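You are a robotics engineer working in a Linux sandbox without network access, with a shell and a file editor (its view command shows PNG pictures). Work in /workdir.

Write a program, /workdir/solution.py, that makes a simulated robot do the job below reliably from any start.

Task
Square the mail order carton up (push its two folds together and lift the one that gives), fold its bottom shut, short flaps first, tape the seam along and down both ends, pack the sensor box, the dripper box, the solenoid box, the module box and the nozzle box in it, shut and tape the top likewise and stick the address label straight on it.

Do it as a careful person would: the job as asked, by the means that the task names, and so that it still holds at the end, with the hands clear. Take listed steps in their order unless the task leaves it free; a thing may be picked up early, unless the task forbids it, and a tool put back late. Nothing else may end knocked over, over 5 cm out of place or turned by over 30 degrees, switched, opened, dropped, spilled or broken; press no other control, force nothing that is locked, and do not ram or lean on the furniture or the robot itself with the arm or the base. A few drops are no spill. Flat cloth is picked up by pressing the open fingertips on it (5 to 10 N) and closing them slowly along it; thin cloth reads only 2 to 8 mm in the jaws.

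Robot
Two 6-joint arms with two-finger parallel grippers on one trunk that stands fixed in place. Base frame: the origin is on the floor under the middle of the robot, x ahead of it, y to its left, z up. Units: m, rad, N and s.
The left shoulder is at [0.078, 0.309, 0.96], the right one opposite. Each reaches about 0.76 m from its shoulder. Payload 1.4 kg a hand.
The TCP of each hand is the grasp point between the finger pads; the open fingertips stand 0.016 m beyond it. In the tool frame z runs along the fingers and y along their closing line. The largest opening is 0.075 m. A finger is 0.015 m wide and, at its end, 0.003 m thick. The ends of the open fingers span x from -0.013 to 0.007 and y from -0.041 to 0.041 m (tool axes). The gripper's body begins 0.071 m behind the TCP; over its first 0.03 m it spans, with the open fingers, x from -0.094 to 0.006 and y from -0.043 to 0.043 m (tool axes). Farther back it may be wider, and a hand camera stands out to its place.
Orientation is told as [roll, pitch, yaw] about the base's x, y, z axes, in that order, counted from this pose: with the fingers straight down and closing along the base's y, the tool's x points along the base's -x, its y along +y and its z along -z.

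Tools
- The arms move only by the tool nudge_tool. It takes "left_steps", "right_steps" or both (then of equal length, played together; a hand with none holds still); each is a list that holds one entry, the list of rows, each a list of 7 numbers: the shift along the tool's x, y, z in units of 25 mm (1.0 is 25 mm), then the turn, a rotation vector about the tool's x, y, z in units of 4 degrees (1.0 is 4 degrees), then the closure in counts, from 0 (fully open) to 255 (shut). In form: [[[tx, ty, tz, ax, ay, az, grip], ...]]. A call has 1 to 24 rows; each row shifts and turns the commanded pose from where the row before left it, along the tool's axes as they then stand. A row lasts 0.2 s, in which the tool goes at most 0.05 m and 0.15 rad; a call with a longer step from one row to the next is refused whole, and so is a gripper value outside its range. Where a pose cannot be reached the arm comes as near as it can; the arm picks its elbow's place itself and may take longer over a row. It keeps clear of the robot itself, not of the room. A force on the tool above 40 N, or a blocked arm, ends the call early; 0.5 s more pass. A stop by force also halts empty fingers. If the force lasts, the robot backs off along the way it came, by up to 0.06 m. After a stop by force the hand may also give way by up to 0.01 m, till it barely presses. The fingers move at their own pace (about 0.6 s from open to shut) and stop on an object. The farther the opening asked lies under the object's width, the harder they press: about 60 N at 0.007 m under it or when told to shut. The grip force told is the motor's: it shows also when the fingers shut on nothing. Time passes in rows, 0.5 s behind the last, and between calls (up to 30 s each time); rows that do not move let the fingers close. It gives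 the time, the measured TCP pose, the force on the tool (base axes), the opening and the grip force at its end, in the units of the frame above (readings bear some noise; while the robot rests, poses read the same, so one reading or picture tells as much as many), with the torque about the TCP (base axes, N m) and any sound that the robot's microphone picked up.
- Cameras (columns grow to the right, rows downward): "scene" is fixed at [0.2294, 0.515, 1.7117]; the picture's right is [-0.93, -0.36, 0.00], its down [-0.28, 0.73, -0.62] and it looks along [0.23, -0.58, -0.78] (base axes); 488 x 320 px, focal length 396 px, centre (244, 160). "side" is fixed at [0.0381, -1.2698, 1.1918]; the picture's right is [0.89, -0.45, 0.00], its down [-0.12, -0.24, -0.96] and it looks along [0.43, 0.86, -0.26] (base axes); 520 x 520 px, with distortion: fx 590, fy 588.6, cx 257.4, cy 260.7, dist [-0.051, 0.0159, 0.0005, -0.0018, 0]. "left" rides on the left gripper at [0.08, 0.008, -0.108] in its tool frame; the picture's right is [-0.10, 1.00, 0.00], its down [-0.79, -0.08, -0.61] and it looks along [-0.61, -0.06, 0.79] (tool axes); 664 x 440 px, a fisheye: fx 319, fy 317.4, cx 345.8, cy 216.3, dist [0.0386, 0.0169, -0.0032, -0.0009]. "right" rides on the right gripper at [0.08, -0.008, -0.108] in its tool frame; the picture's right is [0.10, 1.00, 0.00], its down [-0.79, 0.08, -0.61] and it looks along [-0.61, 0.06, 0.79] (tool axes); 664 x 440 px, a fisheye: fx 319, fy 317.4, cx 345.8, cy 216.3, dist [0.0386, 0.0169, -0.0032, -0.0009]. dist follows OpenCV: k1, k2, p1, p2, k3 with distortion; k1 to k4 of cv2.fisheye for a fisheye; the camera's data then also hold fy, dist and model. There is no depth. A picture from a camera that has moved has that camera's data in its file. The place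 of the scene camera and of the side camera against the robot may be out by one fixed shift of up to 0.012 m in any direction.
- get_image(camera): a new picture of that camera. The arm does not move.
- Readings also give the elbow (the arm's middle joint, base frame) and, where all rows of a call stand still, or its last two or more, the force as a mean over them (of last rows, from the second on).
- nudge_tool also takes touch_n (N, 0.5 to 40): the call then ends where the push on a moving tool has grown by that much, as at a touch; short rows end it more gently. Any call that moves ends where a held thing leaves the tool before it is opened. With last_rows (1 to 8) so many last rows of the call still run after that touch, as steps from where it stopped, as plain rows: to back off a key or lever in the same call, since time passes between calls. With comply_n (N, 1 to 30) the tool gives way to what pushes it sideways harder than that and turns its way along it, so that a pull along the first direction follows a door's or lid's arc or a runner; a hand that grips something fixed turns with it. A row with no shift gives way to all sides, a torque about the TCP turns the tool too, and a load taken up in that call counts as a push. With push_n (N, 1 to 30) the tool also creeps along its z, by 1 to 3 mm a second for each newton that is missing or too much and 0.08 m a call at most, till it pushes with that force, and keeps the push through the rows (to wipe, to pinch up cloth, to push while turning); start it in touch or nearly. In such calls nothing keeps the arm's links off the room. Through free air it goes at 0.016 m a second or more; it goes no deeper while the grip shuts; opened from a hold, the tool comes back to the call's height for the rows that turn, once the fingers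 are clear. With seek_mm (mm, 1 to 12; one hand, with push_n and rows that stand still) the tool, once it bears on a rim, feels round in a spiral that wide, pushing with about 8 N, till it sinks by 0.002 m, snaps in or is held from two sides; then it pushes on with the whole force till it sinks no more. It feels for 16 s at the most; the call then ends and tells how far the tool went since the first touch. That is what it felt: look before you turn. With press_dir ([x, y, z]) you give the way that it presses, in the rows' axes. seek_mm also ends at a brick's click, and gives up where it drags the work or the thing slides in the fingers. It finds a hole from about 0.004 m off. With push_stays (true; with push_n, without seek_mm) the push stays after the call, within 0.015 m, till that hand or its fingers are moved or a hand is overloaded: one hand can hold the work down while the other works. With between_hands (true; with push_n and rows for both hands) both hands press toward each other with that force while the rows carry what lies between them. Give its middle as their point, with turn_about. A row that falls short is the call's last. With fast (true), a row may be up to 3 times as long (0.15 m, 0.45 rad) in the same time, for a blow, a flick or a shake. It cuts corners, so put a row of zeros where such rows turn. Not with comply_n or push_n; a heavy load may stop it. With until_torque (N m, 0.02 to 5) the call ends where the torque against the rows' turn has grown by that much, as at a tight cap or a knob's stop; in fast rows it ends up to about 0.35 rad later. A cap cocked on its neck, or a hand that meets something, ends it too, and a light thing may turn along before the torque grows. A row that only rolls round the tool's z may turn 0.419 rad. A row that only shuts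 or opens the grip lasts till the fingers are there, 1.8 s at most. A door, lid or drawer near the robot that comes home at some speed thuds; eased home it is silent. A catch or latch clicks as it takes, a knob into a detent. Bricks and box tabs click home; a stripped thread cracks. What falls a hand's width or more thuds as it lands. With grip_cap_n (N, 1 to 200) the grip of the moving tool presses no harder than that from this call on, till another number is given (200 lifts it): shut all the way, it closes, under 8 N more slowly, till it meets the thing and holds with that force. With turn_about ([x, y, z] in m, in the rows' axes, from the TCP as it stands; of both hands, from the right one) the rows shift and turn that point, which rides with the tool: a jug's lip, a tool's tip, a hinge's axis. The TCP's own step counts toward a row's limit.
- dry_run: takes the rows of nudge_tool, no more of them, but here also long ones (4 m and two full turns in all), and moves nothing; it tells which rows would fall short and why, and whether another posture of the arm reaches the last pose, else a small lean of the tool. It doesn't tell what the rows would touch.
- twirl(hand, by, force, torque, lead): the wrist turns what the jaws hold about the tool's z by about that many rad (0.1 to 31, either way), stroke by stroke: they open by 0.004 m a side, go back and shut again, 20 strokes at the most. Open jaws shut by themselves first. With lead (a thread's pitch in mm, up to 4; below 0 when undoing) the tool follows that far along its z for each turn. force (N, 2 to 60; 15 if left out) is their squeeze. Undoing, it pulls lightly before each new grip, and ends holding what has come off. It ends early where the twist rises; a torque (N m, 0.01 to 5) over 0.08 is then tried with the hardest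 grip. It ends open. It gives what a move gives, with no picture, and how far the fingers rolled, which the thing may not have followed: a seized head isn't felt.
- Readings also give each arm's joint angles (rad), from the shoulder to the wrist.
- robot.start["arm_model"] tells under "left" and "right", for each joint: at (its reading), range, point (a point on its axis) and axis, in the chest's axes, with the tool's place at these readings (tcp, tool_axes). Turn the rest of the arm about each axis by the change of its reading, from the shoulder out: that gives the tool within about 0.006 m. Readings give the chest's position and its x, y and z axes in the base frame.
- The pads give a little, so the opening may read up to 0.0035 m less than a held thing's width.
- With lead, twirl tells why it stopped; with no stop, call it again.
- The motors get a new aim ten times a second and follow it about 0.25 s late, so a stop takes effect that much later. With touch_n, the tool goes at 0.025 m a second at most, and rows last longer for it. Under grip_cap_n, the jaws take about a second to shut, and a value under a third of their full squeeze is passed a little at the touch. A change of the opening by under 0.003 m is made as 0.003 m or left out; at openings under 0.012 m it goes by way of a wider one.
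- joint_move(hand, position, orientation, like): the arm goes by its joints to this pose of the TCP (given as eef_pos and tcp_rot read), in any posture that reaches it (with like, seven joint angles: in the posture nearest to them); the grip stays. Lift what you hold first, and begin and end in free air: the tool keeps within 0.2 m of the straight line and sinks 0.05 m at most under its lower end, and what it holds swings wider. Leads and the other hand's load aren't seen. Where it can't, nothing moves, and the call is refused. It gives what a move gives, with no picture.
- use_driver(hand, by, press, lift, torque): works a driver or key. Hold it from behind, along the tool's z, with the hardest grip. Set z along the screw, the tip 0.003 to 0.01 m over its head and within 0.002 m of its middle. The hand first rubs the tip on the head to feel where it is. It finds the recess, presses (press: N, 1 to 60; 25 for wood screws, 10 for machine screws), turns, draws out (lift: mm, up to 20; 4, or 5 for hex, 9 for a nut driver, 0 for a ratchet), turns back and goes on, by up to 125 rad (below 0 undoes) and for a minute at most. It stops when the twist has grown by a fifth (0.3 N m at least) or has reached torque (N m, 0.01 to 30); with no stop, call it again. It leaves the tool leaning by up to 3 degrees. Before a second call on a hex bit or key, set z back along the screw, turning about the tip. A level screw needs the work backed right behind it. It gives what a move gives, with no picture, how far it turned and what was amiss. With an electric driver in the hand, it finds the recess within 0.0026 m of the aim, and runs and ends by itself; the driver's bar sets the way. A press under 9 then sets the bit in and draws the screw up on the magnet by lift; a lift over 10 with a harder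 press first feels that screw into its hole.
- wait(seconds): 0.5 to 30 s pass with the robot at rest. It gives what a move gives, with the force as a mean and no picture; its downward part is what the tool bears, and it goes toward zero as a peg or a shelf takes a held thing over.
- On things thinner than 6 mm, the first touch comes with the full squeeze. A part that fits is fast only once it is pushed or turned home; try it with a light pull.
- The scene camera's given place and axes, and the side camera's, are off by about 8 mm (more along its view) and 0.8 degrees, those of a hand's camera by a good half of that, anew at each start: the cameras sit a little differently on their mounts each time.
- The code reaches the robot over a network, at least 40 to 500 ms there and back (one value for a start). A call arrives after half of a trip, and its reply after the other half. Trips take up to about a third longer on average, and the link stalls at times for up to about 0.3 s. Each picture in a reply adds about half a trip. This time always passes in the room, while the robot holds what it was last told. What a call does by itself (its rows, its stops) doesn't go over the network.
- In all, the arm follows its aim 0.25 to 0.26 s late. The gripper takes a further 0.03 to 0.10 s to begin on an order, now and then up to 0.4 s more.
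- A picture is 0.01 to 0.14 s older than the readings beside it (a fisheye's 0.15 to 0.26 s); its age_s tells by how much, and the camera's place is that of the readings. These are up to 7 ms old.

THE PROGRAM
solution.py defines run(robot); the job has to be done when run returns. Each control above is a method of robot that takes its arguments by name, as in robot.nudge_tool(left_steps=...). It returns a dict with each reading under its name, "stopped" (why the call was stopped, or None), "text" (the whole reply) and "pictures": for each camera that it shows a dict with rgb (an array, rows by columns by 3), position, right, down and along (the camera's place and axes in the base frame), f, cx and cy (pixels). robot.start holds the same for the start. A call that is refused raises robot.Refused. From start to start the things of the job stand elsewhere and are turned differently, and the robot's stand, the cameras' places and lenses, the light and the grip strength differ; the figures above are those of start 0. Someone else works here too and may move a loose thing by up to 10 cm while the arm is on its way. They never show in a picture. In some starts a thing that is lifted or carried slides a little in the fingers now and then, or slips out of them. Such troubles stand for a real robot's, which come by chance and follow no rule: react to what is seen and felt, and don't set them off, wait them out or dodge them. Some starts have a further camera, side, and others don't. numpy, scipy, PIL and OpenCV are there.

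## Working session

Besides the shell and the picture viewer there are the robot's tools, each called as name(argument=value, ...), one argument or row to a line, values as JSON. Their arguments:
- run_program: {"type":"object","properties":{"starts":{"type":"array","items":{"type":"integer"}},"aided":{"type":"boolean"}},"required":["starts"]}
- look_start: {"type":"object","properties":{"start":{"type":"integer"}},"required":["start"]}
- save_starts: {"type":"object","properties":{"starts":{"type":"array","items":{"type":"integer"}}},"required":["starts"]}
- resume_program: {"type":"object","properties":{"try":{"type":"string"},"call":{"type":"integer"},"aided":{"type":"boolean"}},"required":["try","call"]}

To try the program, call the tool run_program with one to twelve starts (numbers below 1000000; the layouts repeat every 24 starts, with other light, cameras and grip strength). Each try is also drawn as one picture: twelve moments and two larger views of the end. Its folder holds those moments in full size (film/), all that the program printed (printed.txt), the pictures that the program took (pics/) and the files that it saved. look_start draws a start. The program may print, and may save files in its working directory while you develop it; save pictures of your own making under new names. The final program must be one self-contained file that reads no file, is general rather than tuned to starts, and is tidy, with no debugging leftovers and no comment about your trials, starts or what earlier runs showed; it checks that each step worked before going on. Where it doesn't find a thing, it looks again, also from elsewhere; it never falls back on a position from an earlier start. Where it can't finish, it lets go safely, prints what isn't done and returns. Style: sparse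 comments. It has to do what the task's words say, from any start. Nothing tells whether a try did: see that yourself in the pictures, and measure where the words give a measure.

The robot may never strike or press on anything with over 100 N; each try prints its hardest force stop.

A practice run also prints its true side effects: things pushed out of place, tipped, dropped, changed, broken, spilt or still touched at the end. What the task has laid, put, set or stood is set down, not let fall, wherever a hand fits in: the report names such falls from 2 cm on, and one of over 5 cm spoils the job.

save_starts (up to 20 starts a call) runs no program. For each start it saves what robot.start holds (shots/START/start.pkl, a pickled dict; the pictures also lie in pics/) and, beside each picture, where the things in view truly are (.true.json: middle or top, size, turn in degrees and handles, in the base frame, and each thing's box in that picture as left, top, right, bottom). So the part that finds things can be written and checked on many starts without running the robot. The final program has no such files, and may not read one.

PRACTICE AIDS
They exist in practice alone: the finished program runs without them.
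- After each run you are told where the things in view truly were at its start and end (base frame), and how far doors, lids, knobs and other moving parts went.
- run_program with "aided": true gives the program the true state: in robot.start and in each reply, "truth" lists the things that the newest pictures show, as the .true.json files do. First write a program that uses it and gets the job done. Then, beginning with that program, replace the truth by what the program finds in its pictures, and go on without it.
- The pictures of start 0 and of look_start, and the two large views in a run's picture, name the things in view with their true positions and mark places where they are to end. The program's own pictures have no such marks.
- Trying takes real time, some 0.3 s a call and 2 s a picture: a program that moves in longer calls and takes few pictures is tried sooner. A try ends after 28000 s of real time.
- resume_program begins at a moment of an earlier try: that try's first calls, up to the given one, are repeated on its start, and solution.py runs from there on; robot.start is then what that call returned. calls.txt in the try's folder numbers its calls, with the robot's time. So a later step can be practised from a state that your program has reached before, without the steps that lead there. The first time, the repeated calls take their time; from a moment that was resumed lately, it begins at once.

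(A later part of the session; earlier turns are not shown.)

```bash
cd /workdir && sed -n 1,420p src/job.py
```

```text
# ---------------------------------------------------------------- the job
GUN_PARTS = [([0.04, 0.007, 0], [0.052, 0.052, 0.029]), ([-0.09, -0.017, 0], [0.064, 0.012, 0.017]),
             ([0.125, -0.038, 0], [0.03, 0.025, 0.027])]
GUN_BALLS = np.array([[0.04 + 0.03 * math.cos(a), 0.007 + 0.03 * math.sin(a), 0, 0.03] for a in np.arange(6) * math.pi / 3]
                     + [[0.138, -0.044, z, 0.018] for z in (-0.012, 0.012)] + [[0.105, -0.03, 0, 0.026]]
                     + [[x, -0.017, 0, 0.017] for x in (-0.14, -0.11, -0.08, -0.05, -0.02)])
ROLLER, ROLLER_R, TAPE_PULL = np.array([0.143, -0.051, 0]), 0.011, 1.0


FLOOR = TABLE + 2 * CARD
# where the boxes go: from the carton's middle away from the left arm, to the left, and up
SLOTS = {"module": (0.084, 0.031, 0), "nozzle": (0.017, 0.031, 0), "sensor": (0.071, -0.031, 0),
         "dripper": (0.073, -0.031, 0.04), "solenoid": (0.08, 0.031, 0.032)}
# where the carton stands for each part of the job: x, y and the heading of its seam
SHORT_FLAPS, TAPING, TIPPING, PACKING = (0.46, -0.14, -60 * D2R), (0.46, -0.14, -35 * D2R), (0.47, -0.1, 0), (0.425, -0.06, -45 * D2R)


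def standing(place):
    """An open carton that stands upright at a place."""
    M = pose([*place[:2], TABLE + CARD / 2 + HIGH_LONG], rz(place[2] - math.pi / 2) @ ry(-math.pi / 2))
    return Carton(M @ pose([0, 0, -WIDE / 2 - CARD / 2]), math.pi / 2, [[math.pi / 2] * 4, [0] * 4])


def arc(length, turn):
    return pose((length * np.sinc(turn / 2 / math.pi))[:, None] * rz(turn / 2)[..., 0], rz(turn))


def gun_grasp(tilt, flip):
    return pose([-0.07, -0.017, 0], frame(ry(-np.asarray(tilt, float)) @ -EZ, y=flip * EY))


class Job(Eyes, Aided):
    def flat_plan(self):
        """How far to push the flat carton sideways, then ahead and round, so that both hands can work on it."""
        M = self.carton.middle
        yaw = math.atan2(M[1, 0], M[0, 0])
        side, ahead, turn = grid(np.arange(-24, 10, 2) / 100, np.arange(25) / 100, np.arange(-50, 31, 4) * D2R + 2 * D2R)
        moves = pose(np.outer(side, EY)) @ arc(ahead, turn)
        front = M @ moves @ inv(M) @ self.carton.T
        x, y = front[:, 0, 3], front[:, 1, 3]
        off = (np.maximum(0.535 + 0.5 * np.maximum(y + 0.25, 0) - x, 0) + np.maximum(x - 0.57, 0) + np.maximum(-0.28 - y, 0)
               + np.maximum(y + 0.19, 0) + 0.15 * np.maximum(np.abs(yaw + turn + 0.15) - 0.1, 0))
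        cost = 10 * off + np.abs(side) + np.abs(ahead) + 0.12 * (side != 0) + 0.12 * (ahead != 0) + 9 * (0.11 * np.abs(turn) > np.abs(ahead) + 1e-6)
        best = np.argsort(cost)[:400]
        rim = grid((-1, 0, 1), np.linspace(-1, 1, 7), (0,)).T * [HIGH_LONG + FLAP, (LONG + WIDE) / 2, 0] + [0, 0, 0.02]
        ends = M @ moves[best]
        room = box_distance(rim @ np.swapaxes(ends[:, :3, :3], 1, 2) + ends[:, None, :3, 3], self.fixed(("table", *SLOTS))).min(-1)
        k = best[np.argmin(cost[best] + 20 * np.maximum(0.025 - room, 0))]
        return side[k], ahead[k], turn[k]

    def push_flat(self, contacts, normal, moves):
        """Pushes the flat carton by fingertips at points of its rim through moves, all given in its middle's frame."""
        c, M = self.carton, self.carton.middle
        frames = M @ np.concatenate([moves[:1], moves[:1], moves, moves[-1:]])
        back, up = np.r_[0.03, 0.02, [0] * len(moves), 0.02], np.r_[0.04, [0.003] * (len(moves) + 1), 0.03]
        states = [c.but(T=F @ inv(M) @ c.T) for F in frames]
        ways, partner = {}, None
        for arm, point in contacts.items():
            tips = [np.r_[apply(F, point - b * normal)[:2], TABLE + u] for F, b, u in zip(frames, back, up)]
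            normals = unit(frames[:, :3, :3] @ normal - 2 * EZ)
            ways[arm] = self.tip_way(arm, tips, normals, states, range(12), partner, "pushing the flat carton")
            partner = arm.solve(ways[arm])[0]
        self.reach_both({arm: way[0] for arm, way in ways.items()}, 0)
        self.follow({arm: way[1] for arm, way in ways.items()}, 0.06)
        self.refine(*ways, within=0.002)
        self.follow({arm: way[2:] for arm, way in ways.items()}, 0.06)
        self.carton = states[-1]
        self.see_carton('pushed')

    def place_flat(self):
        for _ in range(6):
            side, ahead, turn = self.flat_plan()
            print('flat', self.carton.T[:2, 3], side, ahead, turn / D2R)  #dev
            if side:
                normal, stroke = np.sign(side) * EY, np.linspace(0, min(abs(side), 0.1), 3)
                self.push_flat({self.arms[int(side > 0)]: -normal * (LONG + WIDE + CARD) / 2}, normal, pose(np.outer(stroke, normal)))
            elif ahead:
                normal, t = EX, np.linspace(0, 1, 4)
                self.push_flat({arm: 0.14 * arm.side * EY - (HIGH_LONG + FLAP) * normal for arm in self.arms}, normal, arc(ahead * t, turn * t))
            else:
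                return

    def square(self):
        L, R, c = self.left, self.right, self.carton
        C, yaw = c.T, math.atan2(c.T[1, 0], c.T[0, 0])
        table, *rest = self.fixed()
        rim = np.array([-HIGH_LONG - FLAP, -0.025, CARD / 2])
        tips = apply(C, rim + [[-0.035, 0, 0.05], [-0.02, 0, 0.016], [0.010, 0, 0]])
        heading, lean, roll = grid(np.arange(-60, 21, 10), np.arange(35, 66, 5), np.arange(-120, 121, 15)) * D2R
        A = aimed(yaw + heading, lean, roll)
        options = tip_pose(tips, A[:, None])
        opened = [box for a in (40, 90, 125) for box in c.but(shear=a * D2R).boxes(without=(0, 4, 8, 9, 10, 11))]
        pin = options[self.choose(L, options, rest, [table] + opened, 0, False, what="holding the lower layer",
                                  cost=np.abs(A[:, 2, 0]) + 0.3 * np.abs(heading) + np.abs(lean - 0.95))]

        def on_wall(angle, radius, off):
            a = angle * D2R
            return apply(C, [-0.03, -LONG / 2 - radius * math.cos(a) - off * math.sin(a),
                             CARD / 2 + radius * math.sin(a) - off * math.cos(a)])

        tips = [on_wall(2, 0.19, -0.05), on_wall(2, 0.188, 0.006), on_wall(2, 0.166, 0.008), on_wall(12, 0.164, 0.008),
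                on_wall(25, 0.163, 0.009), on_wall(40, 0.158, 0.009), on_wall(55, 0.148, 0.007)]
        tips += [on_wall(a, 0.13, CARD) for a in (70, 85, 100, 113, 124, 138, 115, 95, 80)]
        heading, lean, roll = grid(np.arange(30, 101, 5), np.arange(30, 66, 5), np.arange(-120, 121, 15)) * D2R
        options = tip_pose(tips, aimed(yaw + heading, lean, roll)[:, None])
        hull = aimed(heading, lean, roll) @ FINGER_HULL.T
        ramp = np.arctan2(hull[:, 2], -hull[:, 1]).max(-1)
        k = self.choose(R, options, rest, [table], 0, L.solve(pin[-1])[0], 2 * ramp, "lifting the fold")
        arc = options[k]
        print('ramp', ramp[k] / D2R, heading[k] / D2R, lean[k] / D2R, roll[k] / D2R)  #dev
        self.reach_both({L: pin[0], R: arc[0]}, 0)
        self.follow({L: pin[1], R: arc[1]}, 0.06)
        self.refine(L, R)
        self.follow({L: pin[2]}, 0.03)
        L.push = -16.0 * EZ
        self.settle(L)
        inward = unit(pin[2, :3, 3] - arc[2, :3, 3])
        for k, push, lift in ((1, 0, -3), (2, 4, -3), (3, 8, 1.5), (4, 6, 1.5), (5, 4, 1), (6, 2, 0)):
            R.push = push * inward + lift * EZ
            self.follow({R: arc[k]}, 0.04, hold=0)
        R.push = None
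        self.follow({R: arc[7:-3]}, 0.08)
        self.link.wait(seconds=8)
        self.follow({R: arc[-3:]}, 0.08, hold=0)
        L.push = None
        self.follow({L: pin[::-1], R: pose(-0.05 * C[:3, 1]) @ arc[-1]}, 0.08)
        self.see_carton('square')

    def tumble(self, end, yaw, target):
        """Frames of the lying carton's middle as this end is raised and it comes to stand at a new place."""
        c = self.carton
        M = c.middle
        now = math.atan2(*((1 - 2 * end) * M[1::-1, 0]))
        start = pose(M[:3, 3], rz(now))
        corners = np.vstack([apply(inv(start) @ P, h * grid(*[(-1, 1)] * 3).T) for P, h in c.boxes()])
        frames, angles = [], np.array([0, 3, 15, 30, 45, 62, 78, 90, 90])
        for t, angle, lift in zip((0, 0.1, 0.4, 0.7, 0.9, 1, 1, 1, 1), angles, (0, 0.025, 0.02, 0.018, 0.018, 0.018, 0.018, 0.02, 0)):
            A = rz(now + wrap(yaw - now) * min(t, angle / 70)) @ ry(angle * D2R)
            frames.append(pose([*(M[:2, 3] * (1 - t) + np.array(target) * t), TABLE + lift - (corners @ A[2]).min()], A))
        return np.array(frames)

    def stand_up(self, end, yaw, target):
        L, c = self.left, self.carton
        frames = self.tumble(end, yaw, target)
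        plates = c.plates()[0]
        k = 4 + 4 * end + np.argmax(plates[:4, 2, 3])
        flap = inv(frames[0]) @ plates[k]
        heading, side, along = grid(np.arange(-65, 66, 5) * D2R, (1, -1), (-0.02, 0, 0.02))
        G = pose(np.c_[0 * along + flap[0, 3] - FLAP / 2 + 0.02, along, 0 * along + flap[2, 3]],
                 frame(rz(heading)[..., 0], y=side[:, None] * EZ))
        ways = frames @ G[:, None]
        ways = np.concatenate([ways[:, :1] @ pose([0, 0, -0.06]), ways], 1)
        fits = self.rate(L, ways[:, :2], c.boxes(), gap=0.04, partner=False) > 0.3
        way = ways[self.choose(L, ways, self.fixed(), gap=0.03, partner=False, cost=20.0 * ~fits + 10 * np.abs(along), what="standing the carton up")]
        self.clear_of(L, way)
        self.reach(L, way[0], 0.06)
        self.refine(L, within=0.004)
        self.follow({L: way[1]}, 0.06)
        self.jaws({L: 0}, grip_cap_n=30)
        L.load = (0.1, apply(inv(way[1]), frames[0, :3, 3]))
        self.follow({L: way[2:9]}, 0.1)
        L.load = None
        self.follow({L: way[9]}, 0.03)
        self.jaws({L: 0.05}, grip_cap_n=200)
        self.follow({L: pose(0.05 * EZ) @ L.goal @ pose([0, 0, -0.02])}, 0.06)
        c.moved(frames[-1] @ inv(frames[0]))
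        self.see_carton('stands')

    def tip_way(self, arm, tips, normals, states, touched, partner, what):
        """Poses of the shut fingertips that push along the normals at these points, as the carton goes through states."""
        heading, lean, roll = grid(np.arange(-75, 76, 15), np.arange(0, 81, 10), np.arange(-105, 106, 15)) * D2R
        A = aimed(arm.heading(tips[0]) + heading, lean, roll)
        table, *rest = self.fixed()
        return self.thread(arm, tip_pose(np.array(tips)[:, None], A), [rest + s.boxes(without=touched) for s in states],
                           [[table] + [s.boxes()[k] for k in touched] for s in states], 0, partner, 1 - normals @ A[:, :, 2].T, what)

    def flap_way(self, arm, wall, states, offs, partner, along):
        end = self.carton.upper
        k = 4 + 4 * end + wall
        normals = np.array([s.plates()[0][k, :3, 2] for s in states])
        tips = [s.on_flap(end, wall, 0.07, along, off) for s, off in zip(states, offs)]
        return self.tip_way(arm, tips, normals, states, (k,), partner, "folding a flap"), normals

    def by_side(self, walls):
        return dict(zip(self.arms, sorted(walls, key=lambda i: -self.carton.plates()[0][i, 1, 3])))

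    def crease_way(self, wall, holder=None):
        """The hand and its poses that pinch an upright flap and turn it about its crease as far as there is room."""
        c, end = self.carton, self.carton.upper
        k, out = 4 + 4 * end + wall, (2 * end - 1) * EX
        along, lean, flip = grid(np.arange(-0.09, 0.091, 0.018) * (0.65 if wall % 2 else 1), np.arange(-70, 71, 10) * D2R, (1, -1))
        grasps = pose((FLAP / 2 - 0.014) * out + np.outer(along, EY), frame(rz(lean) @ -out, y=flip[:, None] * EZ))
        angles = np.r_[c.flaps[end, wall], np.arange(15, 76, 10) * D2R]
        angles = angles[(angles == angles[0]) | (angles > angles[0] + 5 * D2R)]
        frames = np.array([c.folded(end, (wall,), a).plates()[0][k] for a in angles])
        ways = np.concatenate([frames[:1] @ pose(0.045 * out), frames]) @ grasps[:, None]
        avoid = self.fixed() + c.boxes(without=(k,))
        best = -np.inf, None
        for arm in self.arms if holder is None else [self.other(holder)]:
            q, margin = arm.solve(ways)
            room = np.c_[self.clearance(arm, q[:, :2], self.everything(), gap=0.05, partner=holder is not None),
                         self.clearance(arm, q[:, 2:], avoid, gap=0.0, partner=holder is not None)]
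            score = np.minimum.accumulate(np.minimum(np.minimum(margin / 0.15, room / 0.012), 1), 1)[:, 1:]
            worth = 2 * score - 2 * (score < 0.3) + angles / ((25 if wall % 2 else 12) * D2R) - (3 * np.abs(along) + 0.2 * np.abs(lean))[:, None]
            i, j = np.unravel_index(np.argmax(worth - 9 * (angles < 40 * D2R)), worth.shape)
            if worth[i, j] > best[0]:
                best = worth[i, j], score[i, j], arm, ways[i, :j + 2], angles[:j + 1]
        return best[1:]

    def break_crease(self, wall, holder=None):
        """Pinches a flap and bends it inward, pressing down so that the carton stays put."""
        score, arm, way, angles = self.crease_way(wall, holder)
        print('crease', wall, arm.hand, score.round(2), angles[-1] / D2R)  #dev
        if score < -0.2:
            raise Failed("no hand can bend a flap")
        if holder is None:
            self.clear_of(arm, way)
        self.reach(arm, way[0], 0.05)
        self.refine(arm, within=0.004)
        self.follow({arm: way[1]}, 0.08)
        self.jaws({arm: 0}, grip_cap_n=200)
        arm.push = -6.0 * EZ
        self.follow({arm: way[2:]}, 0.07)
        self.link.wait(seconds=5)
        self.see_carton('bent%d' % wall)  #dev
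        arm.push = None
        rest = 0.68 * (angles[-1] - 12 * D2R)
        k = np.searchsorted(angles, rest)
        last = between(way[k], way[k + 1], (rest - angles[k - 1]) / (angles[k] - angles[k - 1]))
        self.follow({arm: [*way[:k:-1], last]}, 0.1)
        self.jaws({arm: 0.03})
        self.follow({arm: last @ inv(way[1]) @ way[0]}, 0.1)
        self.carton.flaps[self.carton.upper, wall] = rest
        self.see_carton('broken%d' % wall)

    def press_flaps(self, walls, lasts, force, aside=0.0):
        """Presses two facing flaps in together, the left one first in lasts; gives the hands' ways back."""
        c, end, walls = self.carton, self.carton.upper, self.by_side(walls)
        first = c.flaps[end, list(walls.values())].min()
        steps = np.linspace(first, max(lasts), max(2, round((max(lasts) - first) / (18 * D2R)) + 1))
        angles = np.minimum(np.r_[first, steps][:, None], lasts)
        states = [c.folded(end, walls.values(), a) for a in angles]
        ways, normals, partner = {}, {}, None
        for arm, wall in walls.items():
            along = -aside * (arm is self.right) * np.sign(c.plates()[0][wall, 0, 1])
            ways[arm], normals[arm] = self.flap_way(arm, wall, states, np.r_[0.025, 0 * steps], partner, along)
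            partner = arm.solve(ways[arm])[0]
        self.reach_both({arm: way[0] for arm, way in ways.items()}, 0)
        self.refine(*self.arms, within=0.003)
        for k in range(1, len(angles)):
            for arm in self.arms:
                arm.push = normals[arm][k] * force * min(k / 3, 1)
            self.follow({arm: ways[arm][k] for arm in self.arms}, 0.07, hold=0)
        self.link.wait(seconds=6)
        self.carton = states[-1]
        self.see_carton('held')  #dev
        return {arm: ways[arm][angles[:, i] > 0.45 * lasts[i]][::-1] for i, arm in enumerate(self.arms)}

    def let_go(self, ways):
        for arm in ways:
            arm.push = None
        self.follow({arm: [*way, pose(0.03 * EZ) @ way[-1]] for arm, way in ways.items()}, 0.1)

    def fold_bottom(self):
        self.slide_carton(SHORT_FLAPS)
        for wall in (1, 3):
            self.break_crease(wall)
        self.let_go(self.press_flaps((1, 3), np.full(2, 132 * D2R), 5))
        self.carton.flaps[0, [1, 3]] = 85 * D2R
        self.see_carton('short')
        self.slide_carton(TAPING)
        self.break_crease(0)
        self.shut_long_flaps()

    def shut_long_flaps(self):
        end = self.carton.upper
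        for wall in (0, 2, 0, 2):
            if self.carton.flaps[end, wall] < 15 * D2R:
                self.break_crease(wall)
        self.let_go(self.press_flaps((0, 2), np.full(2, 88 * D2R), 6.5))
        self.carton.flaps[end] = np.array([53, 88, 53, 88]) * D2R
        self.see_carton('long')

    def fold_top(self):
        L, R = self.arms
        self.slide_carton(TAPING)
        for wall in (1, 3):
            self.break_crease(wall)
        ways = self.press_flaps((1, 3), np.array([135, 86]) * D2R, 5, 0.02)
        self.let_go({L: ways[L]})
        self.carton.flaps[1, self.by_side((1, 3))[L]] = 85 * D2R
        self.see_carton('short')
        self.break_crease(self.by_side((0, 2))[L], R)
        self.let_go({R: ways[R]})
        self.see_carton('latched'); save(self, 'latched')  #dev
        self.shut_long_flaps()

    def reach_both(self, goals, gap=None):
        """Brings both hands to their poses, first the one whose place isn't taken by the other."""
        order = sorted(goals, key=lambda arm: -self.clearance(arm, arm.solve(goals[arm])[0], ()))
        self.clear_of(order[0], goals[order[0]][None])
        for arm in order:
            self.reach(arm, goals[arm], gap)

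    def foot_frame(self):
        """Frame on the table under the standing carton's middle, x along the seam and away from the robot."""
        S = self.seam_frame()
        return pose([*S[:2, 3], TABLE], S[:3, :3] @ rz(math.pi))

    def wall_way(self, arm, frames, high, offs, what):
        """Tool poses that keep both open fingertips on the long wall at the arm's side, as the carton goes through frames."""
        inward, about, lean = grid((1, -1), np.arange(-40, 41, 10) * D2R, np.arange(15, 76, 5) * D2R)
        normal = -arm.side * EY
        A = frame(normal * np.cos(lean)[:, None] - ry(about)[..., 2] * np.sin(lean)[:, None], x=inward[:, None] * normal)
        tips = high * EZ - np.outer(WIDE / 2 + CARD + np.array(offs), normal)
        local = tip_pose(tips, A[:, None])
        shape = self.carton.but(T=inv(self.foot_frame()) @ self.carton.T)
        hull = np.vstack([PALM, FINGER[2:]])
        room = (box_distance(hull[:, :3] @ np.swapaxes(A, 1, 2) + local[:, np.argmin(offs), None, :3, 3], shape.boxes()) - hull[:, 3]).min(-1)
        cost = 20.0 * (room < 0.006) + 0.5 * np.abs(about) + 0.3 * lean
        options = frames @ local
        k = self.choose(arm, options, self.fixed(), (), 0.075, False, cost, what)
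        print('wall', arm.hand, inward[k], about[k] / D2R, lean[k] / D2R, room[k])  #dev
        return options[k]

    def herd(self, target):
        """Slides the standing carton to a place (x, y, yaw) between the fingertips of both hands."""
        start, goal = self.foot_frame(), pose([*target[:2], TABLE], rz(target[2]))
        frames = np.array([between(start, goal, t) for t in (0, 0, 0, 0.33, 0.67, 1, 1)])
        ways = {arm: self.wall_way(arm, frames, 0.11, (0.04, 0.01, 0, 0, 0, 0, 0.03), "sliding the carton") for arm in self.arms}
        self.reach_both({arm: way[0] for arm, way in ways.items()}, 0.075)
        self.follow({arm: way[1] for arm, way in ways.items()}, 0.08)
        self.refine(*self.arms, within=0.003)
        for k in range(2, 6):
            for arm in self.arms:
                arm.push = -2.5 * arm.side * frames[k, :3, 1]
            self.follow({arm: way[k] for arm, way in ways.items()}, 0.05, hold=0)
        for arm in self.arms:
            arm.push = None
        self.follow({arm: way[6] for arm, way in ways.items()}, 0.06)
        self.carton.moved(goal @ inv(start))
        self.see_carton('herded')

    def lay_down(self):
        """Tips the standing carton over onto the right hand, which stops its foot and then lets it down."""
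        L, R, c, F = self.left, self.right, self.carton, self.foot_frame()
        foot = F @ pose([0, -WIDE / 2 - CARD, 0])
        tilts = foot @ pose(np.zeros(3), rx(np.array([0, 0, 0, 11, 24, 36, 48]) * D2R))
        tips = [apply(T, [0, WIDE + 2 * CARD + off, high]) for T, off, high in
                zip(tilts, (0.04, 0.01, 0, 0, 0, 0, 0), (0.14, 0.14, 0.14, 0.145, 0.15, 0.152, 0.154))]
        states = [c.but(T=T @ inv(foot) @ c.T) for T in tilts]
        push = self.tip_way(L, tips, -tilts[:, :3, 1], states, range(12), None, "tipping the carton")
        tips = apply(foot, [[0, -y, z] for y, z in ((0.04, 0.04), (0.005, 0.016), (0.05, 0.016), (0.12, 0.014), (0.2, 0.01), (0.23, 0.02))])
        heading, lean, roll = grid(np.arange(-50, 11, 5), np.arange(40, 71, 5), np.arange(-120, 121, 15)) * D2R
        A = aimed(heading + math.pi / 2, lean, roll)
        hull = A @ FINGER_HULL.T
        ramp = np.arctan2(hull[:, 2], -hull[:, 1]).max(-1)
        table, *rest = self.fixed()
        stop = self.thread(R, tip_pose(tips[:, None], F[:3, :3] @ A), [rest] * 6, [[table]] * 6, 0, None, 3 * ramp, "letting the carton down")
        hull = F[:3, :3].T @ stop[:, :3, :3] @ FINGER_HULL.T; print('ramp', np.arctan2(hull[:, 2], -hull[:, 1]).max(-1) / D2R)  #dev
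        self.reach_both({L: push[0], R: stop[0]}, 0)
        self.follow({L: push[1], R: stop[1]}, 0.06)
        self.refine(L, R, within=0.003)
        self.follow({L: push[2:5]}, 0.05)
        self.see_carton('tip16')  #dev
        self.follow({R: stop[2]}, 0.06)
        self.see_carton('tip20')  #dev
        self.follow({L: push[5:]}, 0.04)
        self.see_carton('tip46')  #dev
        self.follow({R: stop[3]}, 0.06)
        self.see_carton('tip70')  #dev
        self.follow({R: stop[4:]}, 0.05)
        c.moved(foot @ pose(np.zeros(3), rx(math.pi / 2)) @ inv(foot))
        self.see_carton('lies')

    def gun_ways(self, gun, grasp):
        T = gun @ grasp
        return np.stack([pose(0.02 * EZ) @ T @ pose([0, 0, -0.05]), T, pose(0.04 * EZ) @ T], -3)

    def take_gun(self, grasp):
        R = self.right
        way = self.gun_ways(self.gun, grasp)
        self.reach(R, way[0], 0.07)
        self.refine(R, within=0.003)
        self.follow({R: way[1]}, 0.06)
        self.refine(R, within=0.003)
        self.jaws({R: 0}, grip_cap_n=200)
        self.grasp = grasp
        R.load = (0.45, apply(inv(grasp), [0, 0.01, 0.01]))
        R.held = np.c_[apply(inv(grasp), GUN_BALLS[:, :3]), GUN_BALLS[:, 3]]
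        self.follow({R: way[2]}, 0.06)
        self.gun = None

    def put_gun(self, gun):
        R = self.right
        way = self.gun_ways(gun, self.grasp)
        self.reach(R, way[2])
        self.refine(R, within=0.003)
        self.follow({R: way[1]}, 0.04)
        R.load = R.held = None
        self.settle(R)
        self.gun = gun
        self.jaws({R: 0.07})
        self.follow({R: way[0]}, 0.08)

    def stage_gun(self):
        R = self.right
        x, y, yaw, tilt = grid(np.arange(0.38, 0.6, 0.02), np.arange(-0.8, -0.6, 0.02), np.arange(0, 101, 10) * D2R,
                               np.arange(0, 46, 15) * D2R)
        spots = pose(np.c_[x, y, 0 * x + GUN_HIGH], rz(yaw))
        grasp = gun_grasp(tilt, 1)
        ways = np.concatenate([self.gun_ways(self.gun, grasp), self.gun_ways(spots, grasp), self.gun_ways(spots, gun_grasp(0.1, -1))], 1)
        balls = GUN_BALLS[:, :3] @ np.swapaxes(spots[:, :3, :3], 1, 2) + spots[:, None, :3, 3]
        room = (box_distance(balls, self.everything(("gun", "table"))) - GUN_BALLS[:, 3]).min(-1)
        cost = 20.0 * (room < 0.08) + 20.0 * (balls[..., 0].min(-1) < self.edge + 0.03) + 8 * np.maximum(balls[..., 1].max(-1) + 0.65, 0)
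        k = self.choose(R, ways, self.everything(("gun", "table")), partner=False, cost=cost, what="turning the tape gun")
        print('stage', x[k], y[k], yaw[k] / D2R, tilt[k] / D2R, R.solve(ways[k])[1])  #dev
        self.home, self.home_grasp = self.gun, grasp[k]
```

```bash
cd /workdir && sed -n 420,813p src/job.py
```

```text
        self.home, self.home_grasp = self.gun, grasp[k]
        self.take_gun(grasp[k])
        self.put_gun(spots[k])

    def seam_frame(self):
        """Frame on the middle of the shut flaps: x along the seam toward the left, z up."""
        M = self.carton.middle
        yaw = wrap(math.atan2(M[1, 1], M[0, 1]) - 2.1, math.pi) + 2.1
        return pose([*M[:2, 3], M[2, 3] + HIGH_LONG + CARD / 2], rz(yaw))

    def rolling(self, S, along, up, tilt):
        """The tool's pose with the gun's roller at this place in the seam's frame."""
        c, s = math.cos(tilt * D2R), math.sin(tilt * D2R)
        A = np.array([[s, -c, 0], [0, 0, 1], [-c, -s, 0]])
        return S @ pose(np.array([along, 0, up]) - A @ ROLLER, A) @ self.grasp

    def press_top(self, options, gap, partner, cost):
        """Sets the left hand down on the shut flaps, at the best of these poses that leaves the right arm room."""
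        L, c = self.left, self.carton
        ways = pose(np.outer([0.075, 0.03, 0], EZ)) @ options[:, None]
        shut = c.folded(c.upper, (0, 2), math.pi / 2)
        score = self.rate(L, ways, self.fixed(), shut.boxes(), gap, False, cost=cost)
        best = np.argsort(cost - score)[:300]
        q = L.solve(options[best])[0]
        room = np.min([self.clearance(L, q, (), (), gap, p) for p in partner], 0)
        k = np.argmax(np.minimum(score[best], room / 0.025) - cost[best])
        print('hold', score[best[k]].round(2), room[k].round(3), q[k])  #dev
        if min(score[best[k]], room[k] / 0.015) < -0.2:
            raise Failed("the left hand can't hold the flaps")
        way = ways[best[k]]
        self.reach(L, way[0], gap)
        self.refine(L, within=0.003)
        L.push = -8 * EZ
        self.follow({L: way[1]}, 0.06, hold=0)
        L.push = -20 * EZ
        self.follow({L: way[2]}, 0.04, hold=2)
        self.carton = shut

    def brace(self, partner):
        """Holds the shut carton down by the left half of its top, clear of these postures of the right arm."""
        S = self.seam_frame()
        heading, lean, spin, along, side = grid(np.arange(-75, 31, 15) * D2R, np.arange(25, 71, 15) * D2R, np.arange(-90, 91, 45) * D2R,
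                                                (-0.06, -0.03, 0, 0.03, 0.06), (-0.06, -0.045))
        options = tip_pose(apply(S, np.c_[along, side, 0 * side]), aimed(self.left.heading(S[:3, 3]) + heading, lean, spin))
        self.press_top(options, 0, partner, 0.3 * lean + 5 * np.abs(along + 0.02))

    def lift_off(self, arm, height=0.06):
        arm.push = None
        self.follow({arm: pose(height * EZ) @ arm.goal}, 0.08)

    def roller(self, S):
        return apply(inv(S) @ self.right.T @ inv(self.grasp), ROLLER)

    def roll(self, S, along, up, tilt, push=(0, 0), speed=0.04):
        """Rolls the gun to a place in the seam's frame, pressing by push; tells where the roller has got to."""
        R = self.right
        R.push = S[:3, :3] @ [push[0], 0, push[1]]
        self.follow({R: pose(self.drift * S[:3, 1]) @ self.rolling(S, along, up, tilt)}, speed)
        at = self.roller(S)
        self.drift = np.clip(self.drift - 0.5 * at[1], -0.012, 0.012)
        if getattr(self, 'verbose', 0): print('  roll', np.round([along * 1e3, up * 1e3, tilt]), push, '->', (at * 1e3).round(), felt(R) @ S[:3, :3] // 0.5 / 2)  #dev
        return at[0], at[2]

    def start_tape(self, S):
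        L, R, r, end = self.left, self.right, ROLLER_R, LONG / 2 + CARD
        partner = R.solve(np.array([self.rolling(S, a, r, -10) for a in (-end, -0.08, -0.035)]))[0]
        along, lean, twist, flip = grid((0.02, 0.035, 0.05), np.arange(-30, 61, 10) * D2R, np.arange(-20, 21, 10) * D2R, (1, -1))
        A = rz(twist) @ frame(ry(lean) @ -EZ, y=flip[:, None] * EY)
        self.press_top(S @ tip_pose(np.outer(along, EX), A), 0.075, partner, np.abs(twist) + 0.5 * np.abs(lean - 0.3) + 5 * along)
        R.point, self.drift = apply(inv(self.grasp), ROLLER), 0.0
        self.reach(R, self.rolling(S, -end - r - 0.03, -0.04, -10))
        self.refine(R, within=0.003)
        self.roll(S, -end - r, -0.04, -10)
        self.roll(S, -end - r, -0.04, -10, (7, 0))
        wall = self.roll(S, -end - r, -0.012, -10, (7, 1))[0]
        for up in np.arange(-0.002, 0.03, 0.005):
            if self.roll(S, wall, up, -10, (5, 1))[0] > wall + r:
                break
        else:
            raise Failed("the tape gun doesn't get over the edge")
        for along in np.linspace(wall + r + 0.022, -0.04, 3):
            at = self.roll(S, along, r, -10, (1, -8))
            if at[1] < 0:
                raise Failed("the tape gun has slipped off the top")

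    def end_tape(self, S):
        L, R, r, end = self.left, self.right, ROLLER_R, LONG / 2 + CARD
        self.lift_off(L)
        self.park(L)
        for along, tilt in ((0, -20), (0.045, -33), (0.085, -45)):
            top = self.roll(S, along, r, tilt, (1, -8))[1]
        partner = R.solve(np.array([self.rolling(S, *p) for p in ((0.09, r, -45), (end + r, -0.05, -48), (end + r, -0.04, -15))]))[0]
        self.brace(partner)
        for along in np.arange(end - 0.01, end + 0.04, 0.007):
            if self.roll(S, along, r, -48, (1, -6))[1] < top - r:
                break
        else:
            raise Failed("the tape gun doesn't get over the far edge")
        self.roll(S, end + r, top - r - 0.016, -48, (0, -1))
        for down in (0.018, 0.03, 0.045):
            self.roll(S, end + r, top - r - down, -48, (-7, -1))
        for tilt in (-40, -32, -24, -16, -8):
            self.roll(S, end + max(r, 0.025 * math.sin((tilt + 64) * D2R)), -0.048, tilt, (-5, 0))
            if "snap" in self.link.last["text"]:
                break
        for along, up in ((0.03, -0.045), (0.04, 0), (0.02, 0.05)):
            self.roll(S, end + r + along, up, tilt)
        R.push, R.point = None, TIP * EZ
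        self.lift_off(L)

    def tape(self):
        spot = self.gun
        self.park(self.left)
        self.take_gun(gun_grasp(0.1, -1))
        self.see_carton('gun')
        S = self.seam_frame()
        self.start_tape(S)
        self.end_tape(S)
        self.park(self.left)
        self.put_gun(spot)
        self.carton.flaps[self.carton.upper] = math.pi / 2
        self.see_carton('taped')

    def box_grasps(self, name):
        """Tool poses in a box's frame that take it from above, and what each costs."""
        half = self.things[name][1]
        turns = np.arange(4) if half[0] < 0.033 else np.array([0, 2])
        tilt, turn, along = grid(np.arange(-55, 56, 5) * D2R, turns, (-0.022, -0.011, 0, 0.011, 0.022))
        spot = np.c_[along, 0 * along, 0 * along + max(0.023 - half[2], half[2] - 0.014)]
        G = pose(np.zeros(3), rz(turn * math.pi / 2)) @ pose(spot, aimed(0, tilt))
        keep = np.abs(along) < half[turn.astype(int) % 2] - 0.007
        return G[keep], (0.2 * np.abs(tilt) + 15 * np.abs(along) + 0.5 * (turn % 2))[keep]

    def box_balls(self, name, grasp):
        half = self.things[name][1]
        size = 0.7 * half[2]
        centres = grid((-1, 0, 1), (-1, 1), (-1, 1)).T * (half - 0.8 * size)
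        return np.c_[apply(inv(grasp), centres), np.full(len(centres), size)]

    def rate_grasps(self, arm, name, T, carton=None):
        """Scores tool poses at which the open hand comes down on a box."""
        table, *rest = self.fixed((name,))
        ways = pose([[0, 0, 0], [0, 0, 0.04]]) @ T.reshape(-1, 1, 4, 4)
        score = self.rate(arm, ways, rest + (carton or self.carton).boxes(), [table], 0.075, False, keep=2500)
        return score.reshape(T.shape[:-2])

    def take_box(self, arm, name, P, grasp):
        T = P @ grasp
        self.clear_of(arm, T[None])
        self.reach(arm, pose(0.045 * EZ) @ T, 0.075)
        self.refine(arm, within=0.003)
        self.follow({arm: T}, 0.06)
        self.jaws({arm: 0}, grip_cap_n=14)
        arm.held = self.box_balls(name, grasp)
        self.follow({arm: pose(0.045 * EZ) @ T}, 0.08)
        print('took', name, arm.gap, arm.force)  #dev

    def slot_grasps(self, name, carton):
        """The grasps with which the left hand can set a box into its slot, and what each costs."""
        G, cost = self.box_grasps(name)
        slot = self.slot(name, carton)
        gap = 2 * self.things[name][1][1] + 0.006
        ends = [box for k, box in enumerate(carton.boxes()) if k % 2]
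        score = self.rate(self.left, (slot @ G)[:, None], ends, (), gap, False) - 9 * (np.abs(G[:, 1, 1]) < 0.5)
        keep = score > min(0.5, score.max() - 0.15)
        return G[keep], cost[keep] - score[keep]

    def slot(self, name, carton):
        M = carton.middle
        yaw = wrap(math.atan2(M[1, 1], M[0, 1]) + 0.7, math.pi) - 0.7
        return pose([*M[:2, 3], FLOOR + self.things[name][1][2]], rz(yaw)) @ pose(SLOTS[name])

    def free_spots(self, name):
        """Places on the table for a box, and what each is worth: most where it is out of the way and ready to be packed."""
        L, half = self.left, self.things[name][1]
        x, y, twist = grid(np.arange(self.edge + 0.045, 0.68, 0.025), np.arange(-0.1, self.rim - 0.04, 0.025), (-0.5, 0, 0.5))
        spots = pose(np.c_[x, y, 0 * x + TABLE + half[2]], rz(np.arctan2(y - L.base[1], x - L.base[0]) + twist))
        rim = grid((-1, 0, 1), (-1, 0, 1), (0,)).T * half @ np.swapaxes(spots[:, :3, :3], 1, 2) + spots[:, None, :3, 3]
        room = box_distance(rim, self.everything((name, "table"))).min(-1)
        aside = box_distance(rim, self.work_zone()).min(-1) > 0.02
        keep = (room > 0.022) & (norm(spots[:, :3, 3] - self.things[name][0][:3, 3]) > 0.02)
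        if not keep.any():
            raise Failed("there is no free spot for the %s box" % name)
        spots, packing = spots[keep], standing(PACKING)
        G, cost = self.slot_grasps(name, packing)
        ready = self.rate_grasps(L, name, spots[:, None] @ G[np.argsort(cost)[:4]], packing).max(1)
        worth = np.maximum(ready, -1) + (2 * aside + 8 * np.minimum(room, 0.045) + 0.5 * y)[keep]
        worth -= 8 * np.maximum(norm(spots[:, :2, 3] - L.base[:2]) - 0.55, 0)
        return np.vstack([spots, spots @ pose(np.zeros(3), rz(math.pi))]), np.tile(worth, 2)

    def restage(self, name):
        """Moves a box to a better spot; a hand that can't stand square to it takes it askew."""
        P, half = self.things[name]
        spots, worth = self.free_spots(name)
        G, cost = self.box_grasps(name)
        twist, side = grid((0, -0.35, 0.35), (0, -0.2, 0.2, -0.38, 0.38))
        askew = P @ pose(np.outer(0.02 * np.abs(side), EZ), rz(twist) @ rx(side))
        cost = cost + np.outer(2.5 * np.abs(twist) + 4 * np.abs(side), 1 + 9 * (np.abs(G[:, 1, 1]) < 0.5))
        plans = []
        for arm in self.arms:
            picks = self.rate_grasps(arm, name, askew[:, None] @ G)
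            totals = 2 * picks - cost
            some = np.argsort(-totals.max(0))[:20]
            skew = totals.argmax(0)[some]
            best = np.argsort(30 * np.maximum(norm(spots[:, :2, 3] - arm.base[:2]) - 0.62, 0) - worth)[:120]
            score = np.minimum(self.rate_grasps(arm, name, spots[best, None] @ G[some]), picks[skew, some])
            total = score + totals[skew, some] + worth[best, None] - 9 * (score < 0)
            i, j = np.unravel_index(total.argmax(), total.shape)
            plans.append((total[i, j], score[i, j], arm, askew[skew[j]], G[some[j]]))
        _, score, arm, taken, grasp = max(plans, key=lambda plan: plan[0])
        print('restage', name, arm.hand, score.round(2), (logr((inv(P) @ taken)[:3, :3]) / D2R).round()[::2])  #dev
        if score < -0.3:
            raise Failed("no hand can take the %s box" % name)
        self.take_box(arm, name, taken, grasp)
        if arm.gap > 2 * half[int(abs(grasp[1, 1]) > 0.5)] + 0.002:
            grasp = inv(P) @ taken @ grasp
        score = self.rate_grasps(arm, name, spots @ grasp)
        spot = spots[np.argmax(score + worth - 9 * (score < 0))]
        print('   to', spot[:2, 3])  #dev
        self.reach(arm, pose(0.04 * EZ) @ spot @ grasp, without=(name,))
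        self.refine(arm, within=0.004)
        self.follow({arm: pose(-0.002 * EZ) @ spot @ grasp}, 0.05)
        self.jaws({arm: 0.075})
        arm.held, self.things[name] = None, (spot, half)
        self.follow({arm: pose(0.05 * EZ) @ arm.goal}, 0.1)
        self.see_boxes(('scene',))

    def packing_grasp(self, name, carton):
        """The best grasp that takes a box from where it lies to its slot, and its score."""
        G, cost = self.slot_grasps(name, carton)
        score = self.rate_grasps(self.left, name, self.things[name][0] @ np.stack([G, pose(np.zeros(3), rz(math.pi)) @ G]), carton)
        turned, k = np.unravel_index(np.argmax(2 * score - cost), score.shape)
        return self.things[name][0] @ pose(np.zeros(3), rz(turned * math.pi)), G[k], score[turned, k]

    def in_the_way(self, name):
        P, half = self.things[name]
        near = box_distance(apply(P, grid((-1, 0, 1), (-1, 0, 1), (0,)).T * half), self.work_zone()).min() < 0.005
        return near or self.packing_grasp(name, standing(PACKING))[2] < 0.1

    def work_zone(self):
        half = np.array([LONG / 2 + 0.015, WIDE / 2 + 0.015, 0.1])
        zone = [(pose([x, y, TABLE], rz(yaw)), half) for x, y, yaw in (SHORT_FLAPS, TAPING, TIPPING, PACKING)]
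        return zone + [(self.carton.T, np.array([HIGH_LONG + FLAP, LONG / 2 + 0.025, 0.1]))] * bool(self.carton.shear < 0.5)

    def clear_work_zone(self):
        """Moves the boxes that are in the way, or that couldn't be taken later, to spots beside the work."""
        for _ in range(3):
            for name in sorted(SLOTS, key=lambda name: -self.things[name][0][1, 3]):
                if self.in_the_way(name):
                    try:
                        self.restage(name)
                    except Failed as e:
                        print('   ', e)  #dev

    def slot_way(self, name, grasp):
        """Tool poses from above the open carton down to a box's slot, with the hand's camera inside the near flap."""
        L, slot = self.left, self.slot(name, self.carton)
        T, F = slot @ grasp, slot @ pose(-np.array(SLOTS[name]))
        F[2, 3] = 0
        along, row, high = apply(inv(F), T[:3, 3])
        heights = np.linspace(0.985, max(high + 0.025, 0.81), 9)
        rows = row * np.clip((0.95 - heights) / 0.09, 0, 1)
        s, lean = grid(np.arange(-0.03, 0.081, 0.005), np.arange(15, 61, 5) * D2R)
        options = F @ np.array([pose(np.c_[s, 0 * s + y, 0 * s + z], aimed(0, lean)) for y, z in zip(rows, heights)])
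        options[-1] = pose([0, 0, heights[-1] - high] + 0.25 * (0.055 - along) * F[:3, 0]) @ T
        ends = [(F @ pose([end * (LONG / 2 + 0.1), 0, TABLE]), np.array([0.1, 0.1, up])) for end, up in ((-1, 0.25), (1, 0.19))]
        held, L.held = L.held, self.box_balls(name, grasp)
        try:
            way = self.thread(L, options, [ends] * 9, [()] * 9, 2 * self.things[name][1][1], what="reaching into the carton")
        finally:
            L.held = held
        return np.concatenate([way, [T]])

    def pack_box(self, name):
        L = self.left
        for _ in range(3):
            P, grasp, score = self.packing_grasp(name, self.carton)
            print('pack', name, score.round(2))  #dev
            if score > -0.1:
                break
            self.restage(name)
        else:
            raise Failed("the left hand can't take the " + name)
        way = self.slot_way(name, grasp)
        self.take_box(L, name, P, grasp)
        self.clear_of(L, way)
        self.reach(L, way[0], without=(name,))
        self.follow({L: way[1:-1]}, 0.08)
        self.refine(L, within=0.002)
        self.follow({L: pose(-0.002 * EZ) @ way[-1]}, 0.04)
        errs(self)  #dev
        self.jaws({L: L.gap + 0.009})
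        L.held = None
        del self.things[name]
        self.follow({L: way[-2::-1]}, 0.1)

    def label_spot(self):
        """Where the label's middle goes: on the right half of the top, its long side along the seam."""
        return self.foot_frame() @ pose([0, -0.04, 2 * HIGH_LONG + 1.5 * CARD])

    def label_way(self, spot, grasp):
        """Tool poses that touch the label's far edge down, lay it flat from there and draw away."""
        steps = ((0.076, 0.1, 25), (0.076, 0.07, 25), (0.077, 0.056, 25), (0.089, 0.038, 25), (0.096, 0.02, 25), (0.098, 0.009, 27),
                 (0.098, 0.014, 27), (0.135, 0.022, 27), (0.14, 0.08, 27))
        return np.stack([spot @ tip_pose([LABEL[0] - back, 0, up], ry(pitch * D2R) @ grasp) for back, up, pitch in steps], -3)

    def take_label(self):
        L, P = self.left, self.label
        heading, pitch, flip = grid(np.arange(-30, 31, 10) * D2R, np.arange(5, 31, 5) * D2R, (1, -1))
        grasp = frame(rz(heading)[..., 0], y=flip[:, None] * EZ)
        T = P @ tip_pose([0.016 - LABEL[0], 0, 0], ry(pitch) @ grasp)
        pick = np.stack([pose(-0.04 * P[:3, 0]) @ T, T, pose(0.04 * EZ) @ T, pose(0.1 * EZ) @ T], 1)
        feeder = (P @ pose([0.026, 0, -0.0375]), np.array([0.059, 0.06, 0.0375]))
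        score = np.minimum(self.rate(L, pick, self.everything(("feeder",)), [feeder], 0.03, False),
                           self.rate(L, self.label_way(self.label_spot(), grasp), self.fixed(), self.carton.boxes(), 0.0, False))
        k = np.argmax(score - np.abs(heading) - pitch)
        print('label', score[k], heading[k] / D2R, pitch[k] / D2R, flip[k])  #dev
        self.clear_of(L, pick[k])
        self.reach(L, pick[k, 0], 0.03)
        self.refine(L, within=0.002)
        self.follow({L: pick[k, 1]}, 0.05)
        self.refine(L, within=0.002)
        self.jaws({L: 0}, grip_cap_n=20)
        self.follow({L: pick[k, 2:]}, 0.05)
        self.grasp = grasp[k]
        sheet = np.c_[grid((0.025, 0.055, 0.085), (-0.022, 0.022)).T, np.zeros(6)] @ ry(0.23).T
        L.held = np.c_[sheet @ grasp[k] + TIP * EZ, np.full(6, 0.02)]

    def stick_label(self):
        L, R, spot = self.left, self.right, self.label_spot()
        way = self.label_way(spot, self.grasp)
        press = [(0.03, 0, 0.07), (0.03, 0, 0.015), (0.03, 0, 0), (0, 0, 0)]
        rub = [(x, y, 0) for y, s in ((0, 1), (0.028, -1), (-0.028, 1)) for x in (-0.058 * s, 0, 0.058 * s)]
        apart_from = [L.solve(way[5])[0]] * len(press) + [False] * len(rub)
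        tips = apply(spot, press + rub)
        poses = self.tip_way(R, tips, np.tile(-EZ, (len(tips), 1)), [self.carton] * len(tips), range(12), apart_from, "pressing the label")
        self.reach(L, way[0])
        self.follow({L: way[1]}, 0.06)
        self.refine(L)
        L.held = None
        self.follow({L: way[2:6]}, 0.03)
        self.reach(R, poses[0], 0)
        self.follow({R: poses[1]}, 0.06)
        self.refine(R, within=0.003)
        R.push = -5 * EZ
        self.follow({R: poses[2:4]}, 0.04)
        self.follow({L: way[6]}, 0.04, grips={L: 0.014})
        self.follow({L: way[7:]}, 0.04)
        self.brace(R.solve(poses[3:])[0])
        self.follow({R: poses[4:]}, 0.05)
        self.lift_off(R)
        self.lift_off(L)

    def slide_carton(self, target):
        """Pinches an upright flap and slides the carton to a place (x, y, yaw)."""
        c, end = self.carton, self.carton.upper
        S, goal = self.foot_frame(), pose([*target[:2], TABLE], rz(target[2]))
        if np.all(np.array(apart(S, goal)) < [0.012, 0.06]):
            return
        moves = np.array([between(S, goal, t) for t in np.linspace(0, 1, 4)]) @ inv(S)
        walls = [i for i in range(4) if abs(c.flaps[end, i]) < 20 * D2R]
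        wall, along, lean, flip = grid(walls, (-0.04, 0, 0.04), np.arange(-60, 61, 10) * D2R, (1, -1))
        out = (2 * end - 1) * EX
        grasps = c.plates()[0][4 + 4 * end + wall.astype(int)] @ pose(
            (FLAP / 2 - 0.02) * out + np.outer(along, EY), frame(rz(lean) @ -out, y=flip[:, None] * EZ))
        ways = moves @ grasps[:, None]
        ways = np.concatenate([pose(0.05 * EZ) @ ways[:, :1], ways, pose(0.05 * EZ) @ ways[:, -1:]], 1)
        best = None
        for arm in self.arms:
            fits = self.rate(arm, ways[:, :2], c.boxes(), gap=0.05, partner=False) > 0.4
            score = self.rate(arm, ways, self.fixed(), gap=0.05, partner=False) - 20.0 * ~fits - 5 * np.abs(along) - 0.2 * np.abs(lean)
            if best is None or score.max() > best[0]:
                best = score.max(), arm, ways[score.argmax()]
        score, arm, way = best
        print('slide', arm.hand, score)  #dev
        if score < -0.5:
            raise Failed("no hand can take the carton to its place")
        self.clear_of(arm, way)
        self.reach(arm, way[0], 0.05)
        self.refine(arm, within=0.004)
        self.follow({arm: way[1]}, 0.08)
        self.jaws({arm: 0}, grip_cap_n=60)
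        self.follow({arm: way[2:-1]}, 0.08)
        self.refine(arm, within=0.004)
        self.jaws({arm: 0.05})
        self.follow({arm: way[-1]}, 0.1)
        c.moved(moves[-1])
        self.see_carton('slid')

    def clear_of(self, arm, way):
        """Parks the other hand if it is in this one's way."""
        if self.clearance(arm, arm.solve(way)[0], ()).min() < 0.05:
            self.park(self.other(arm))
```

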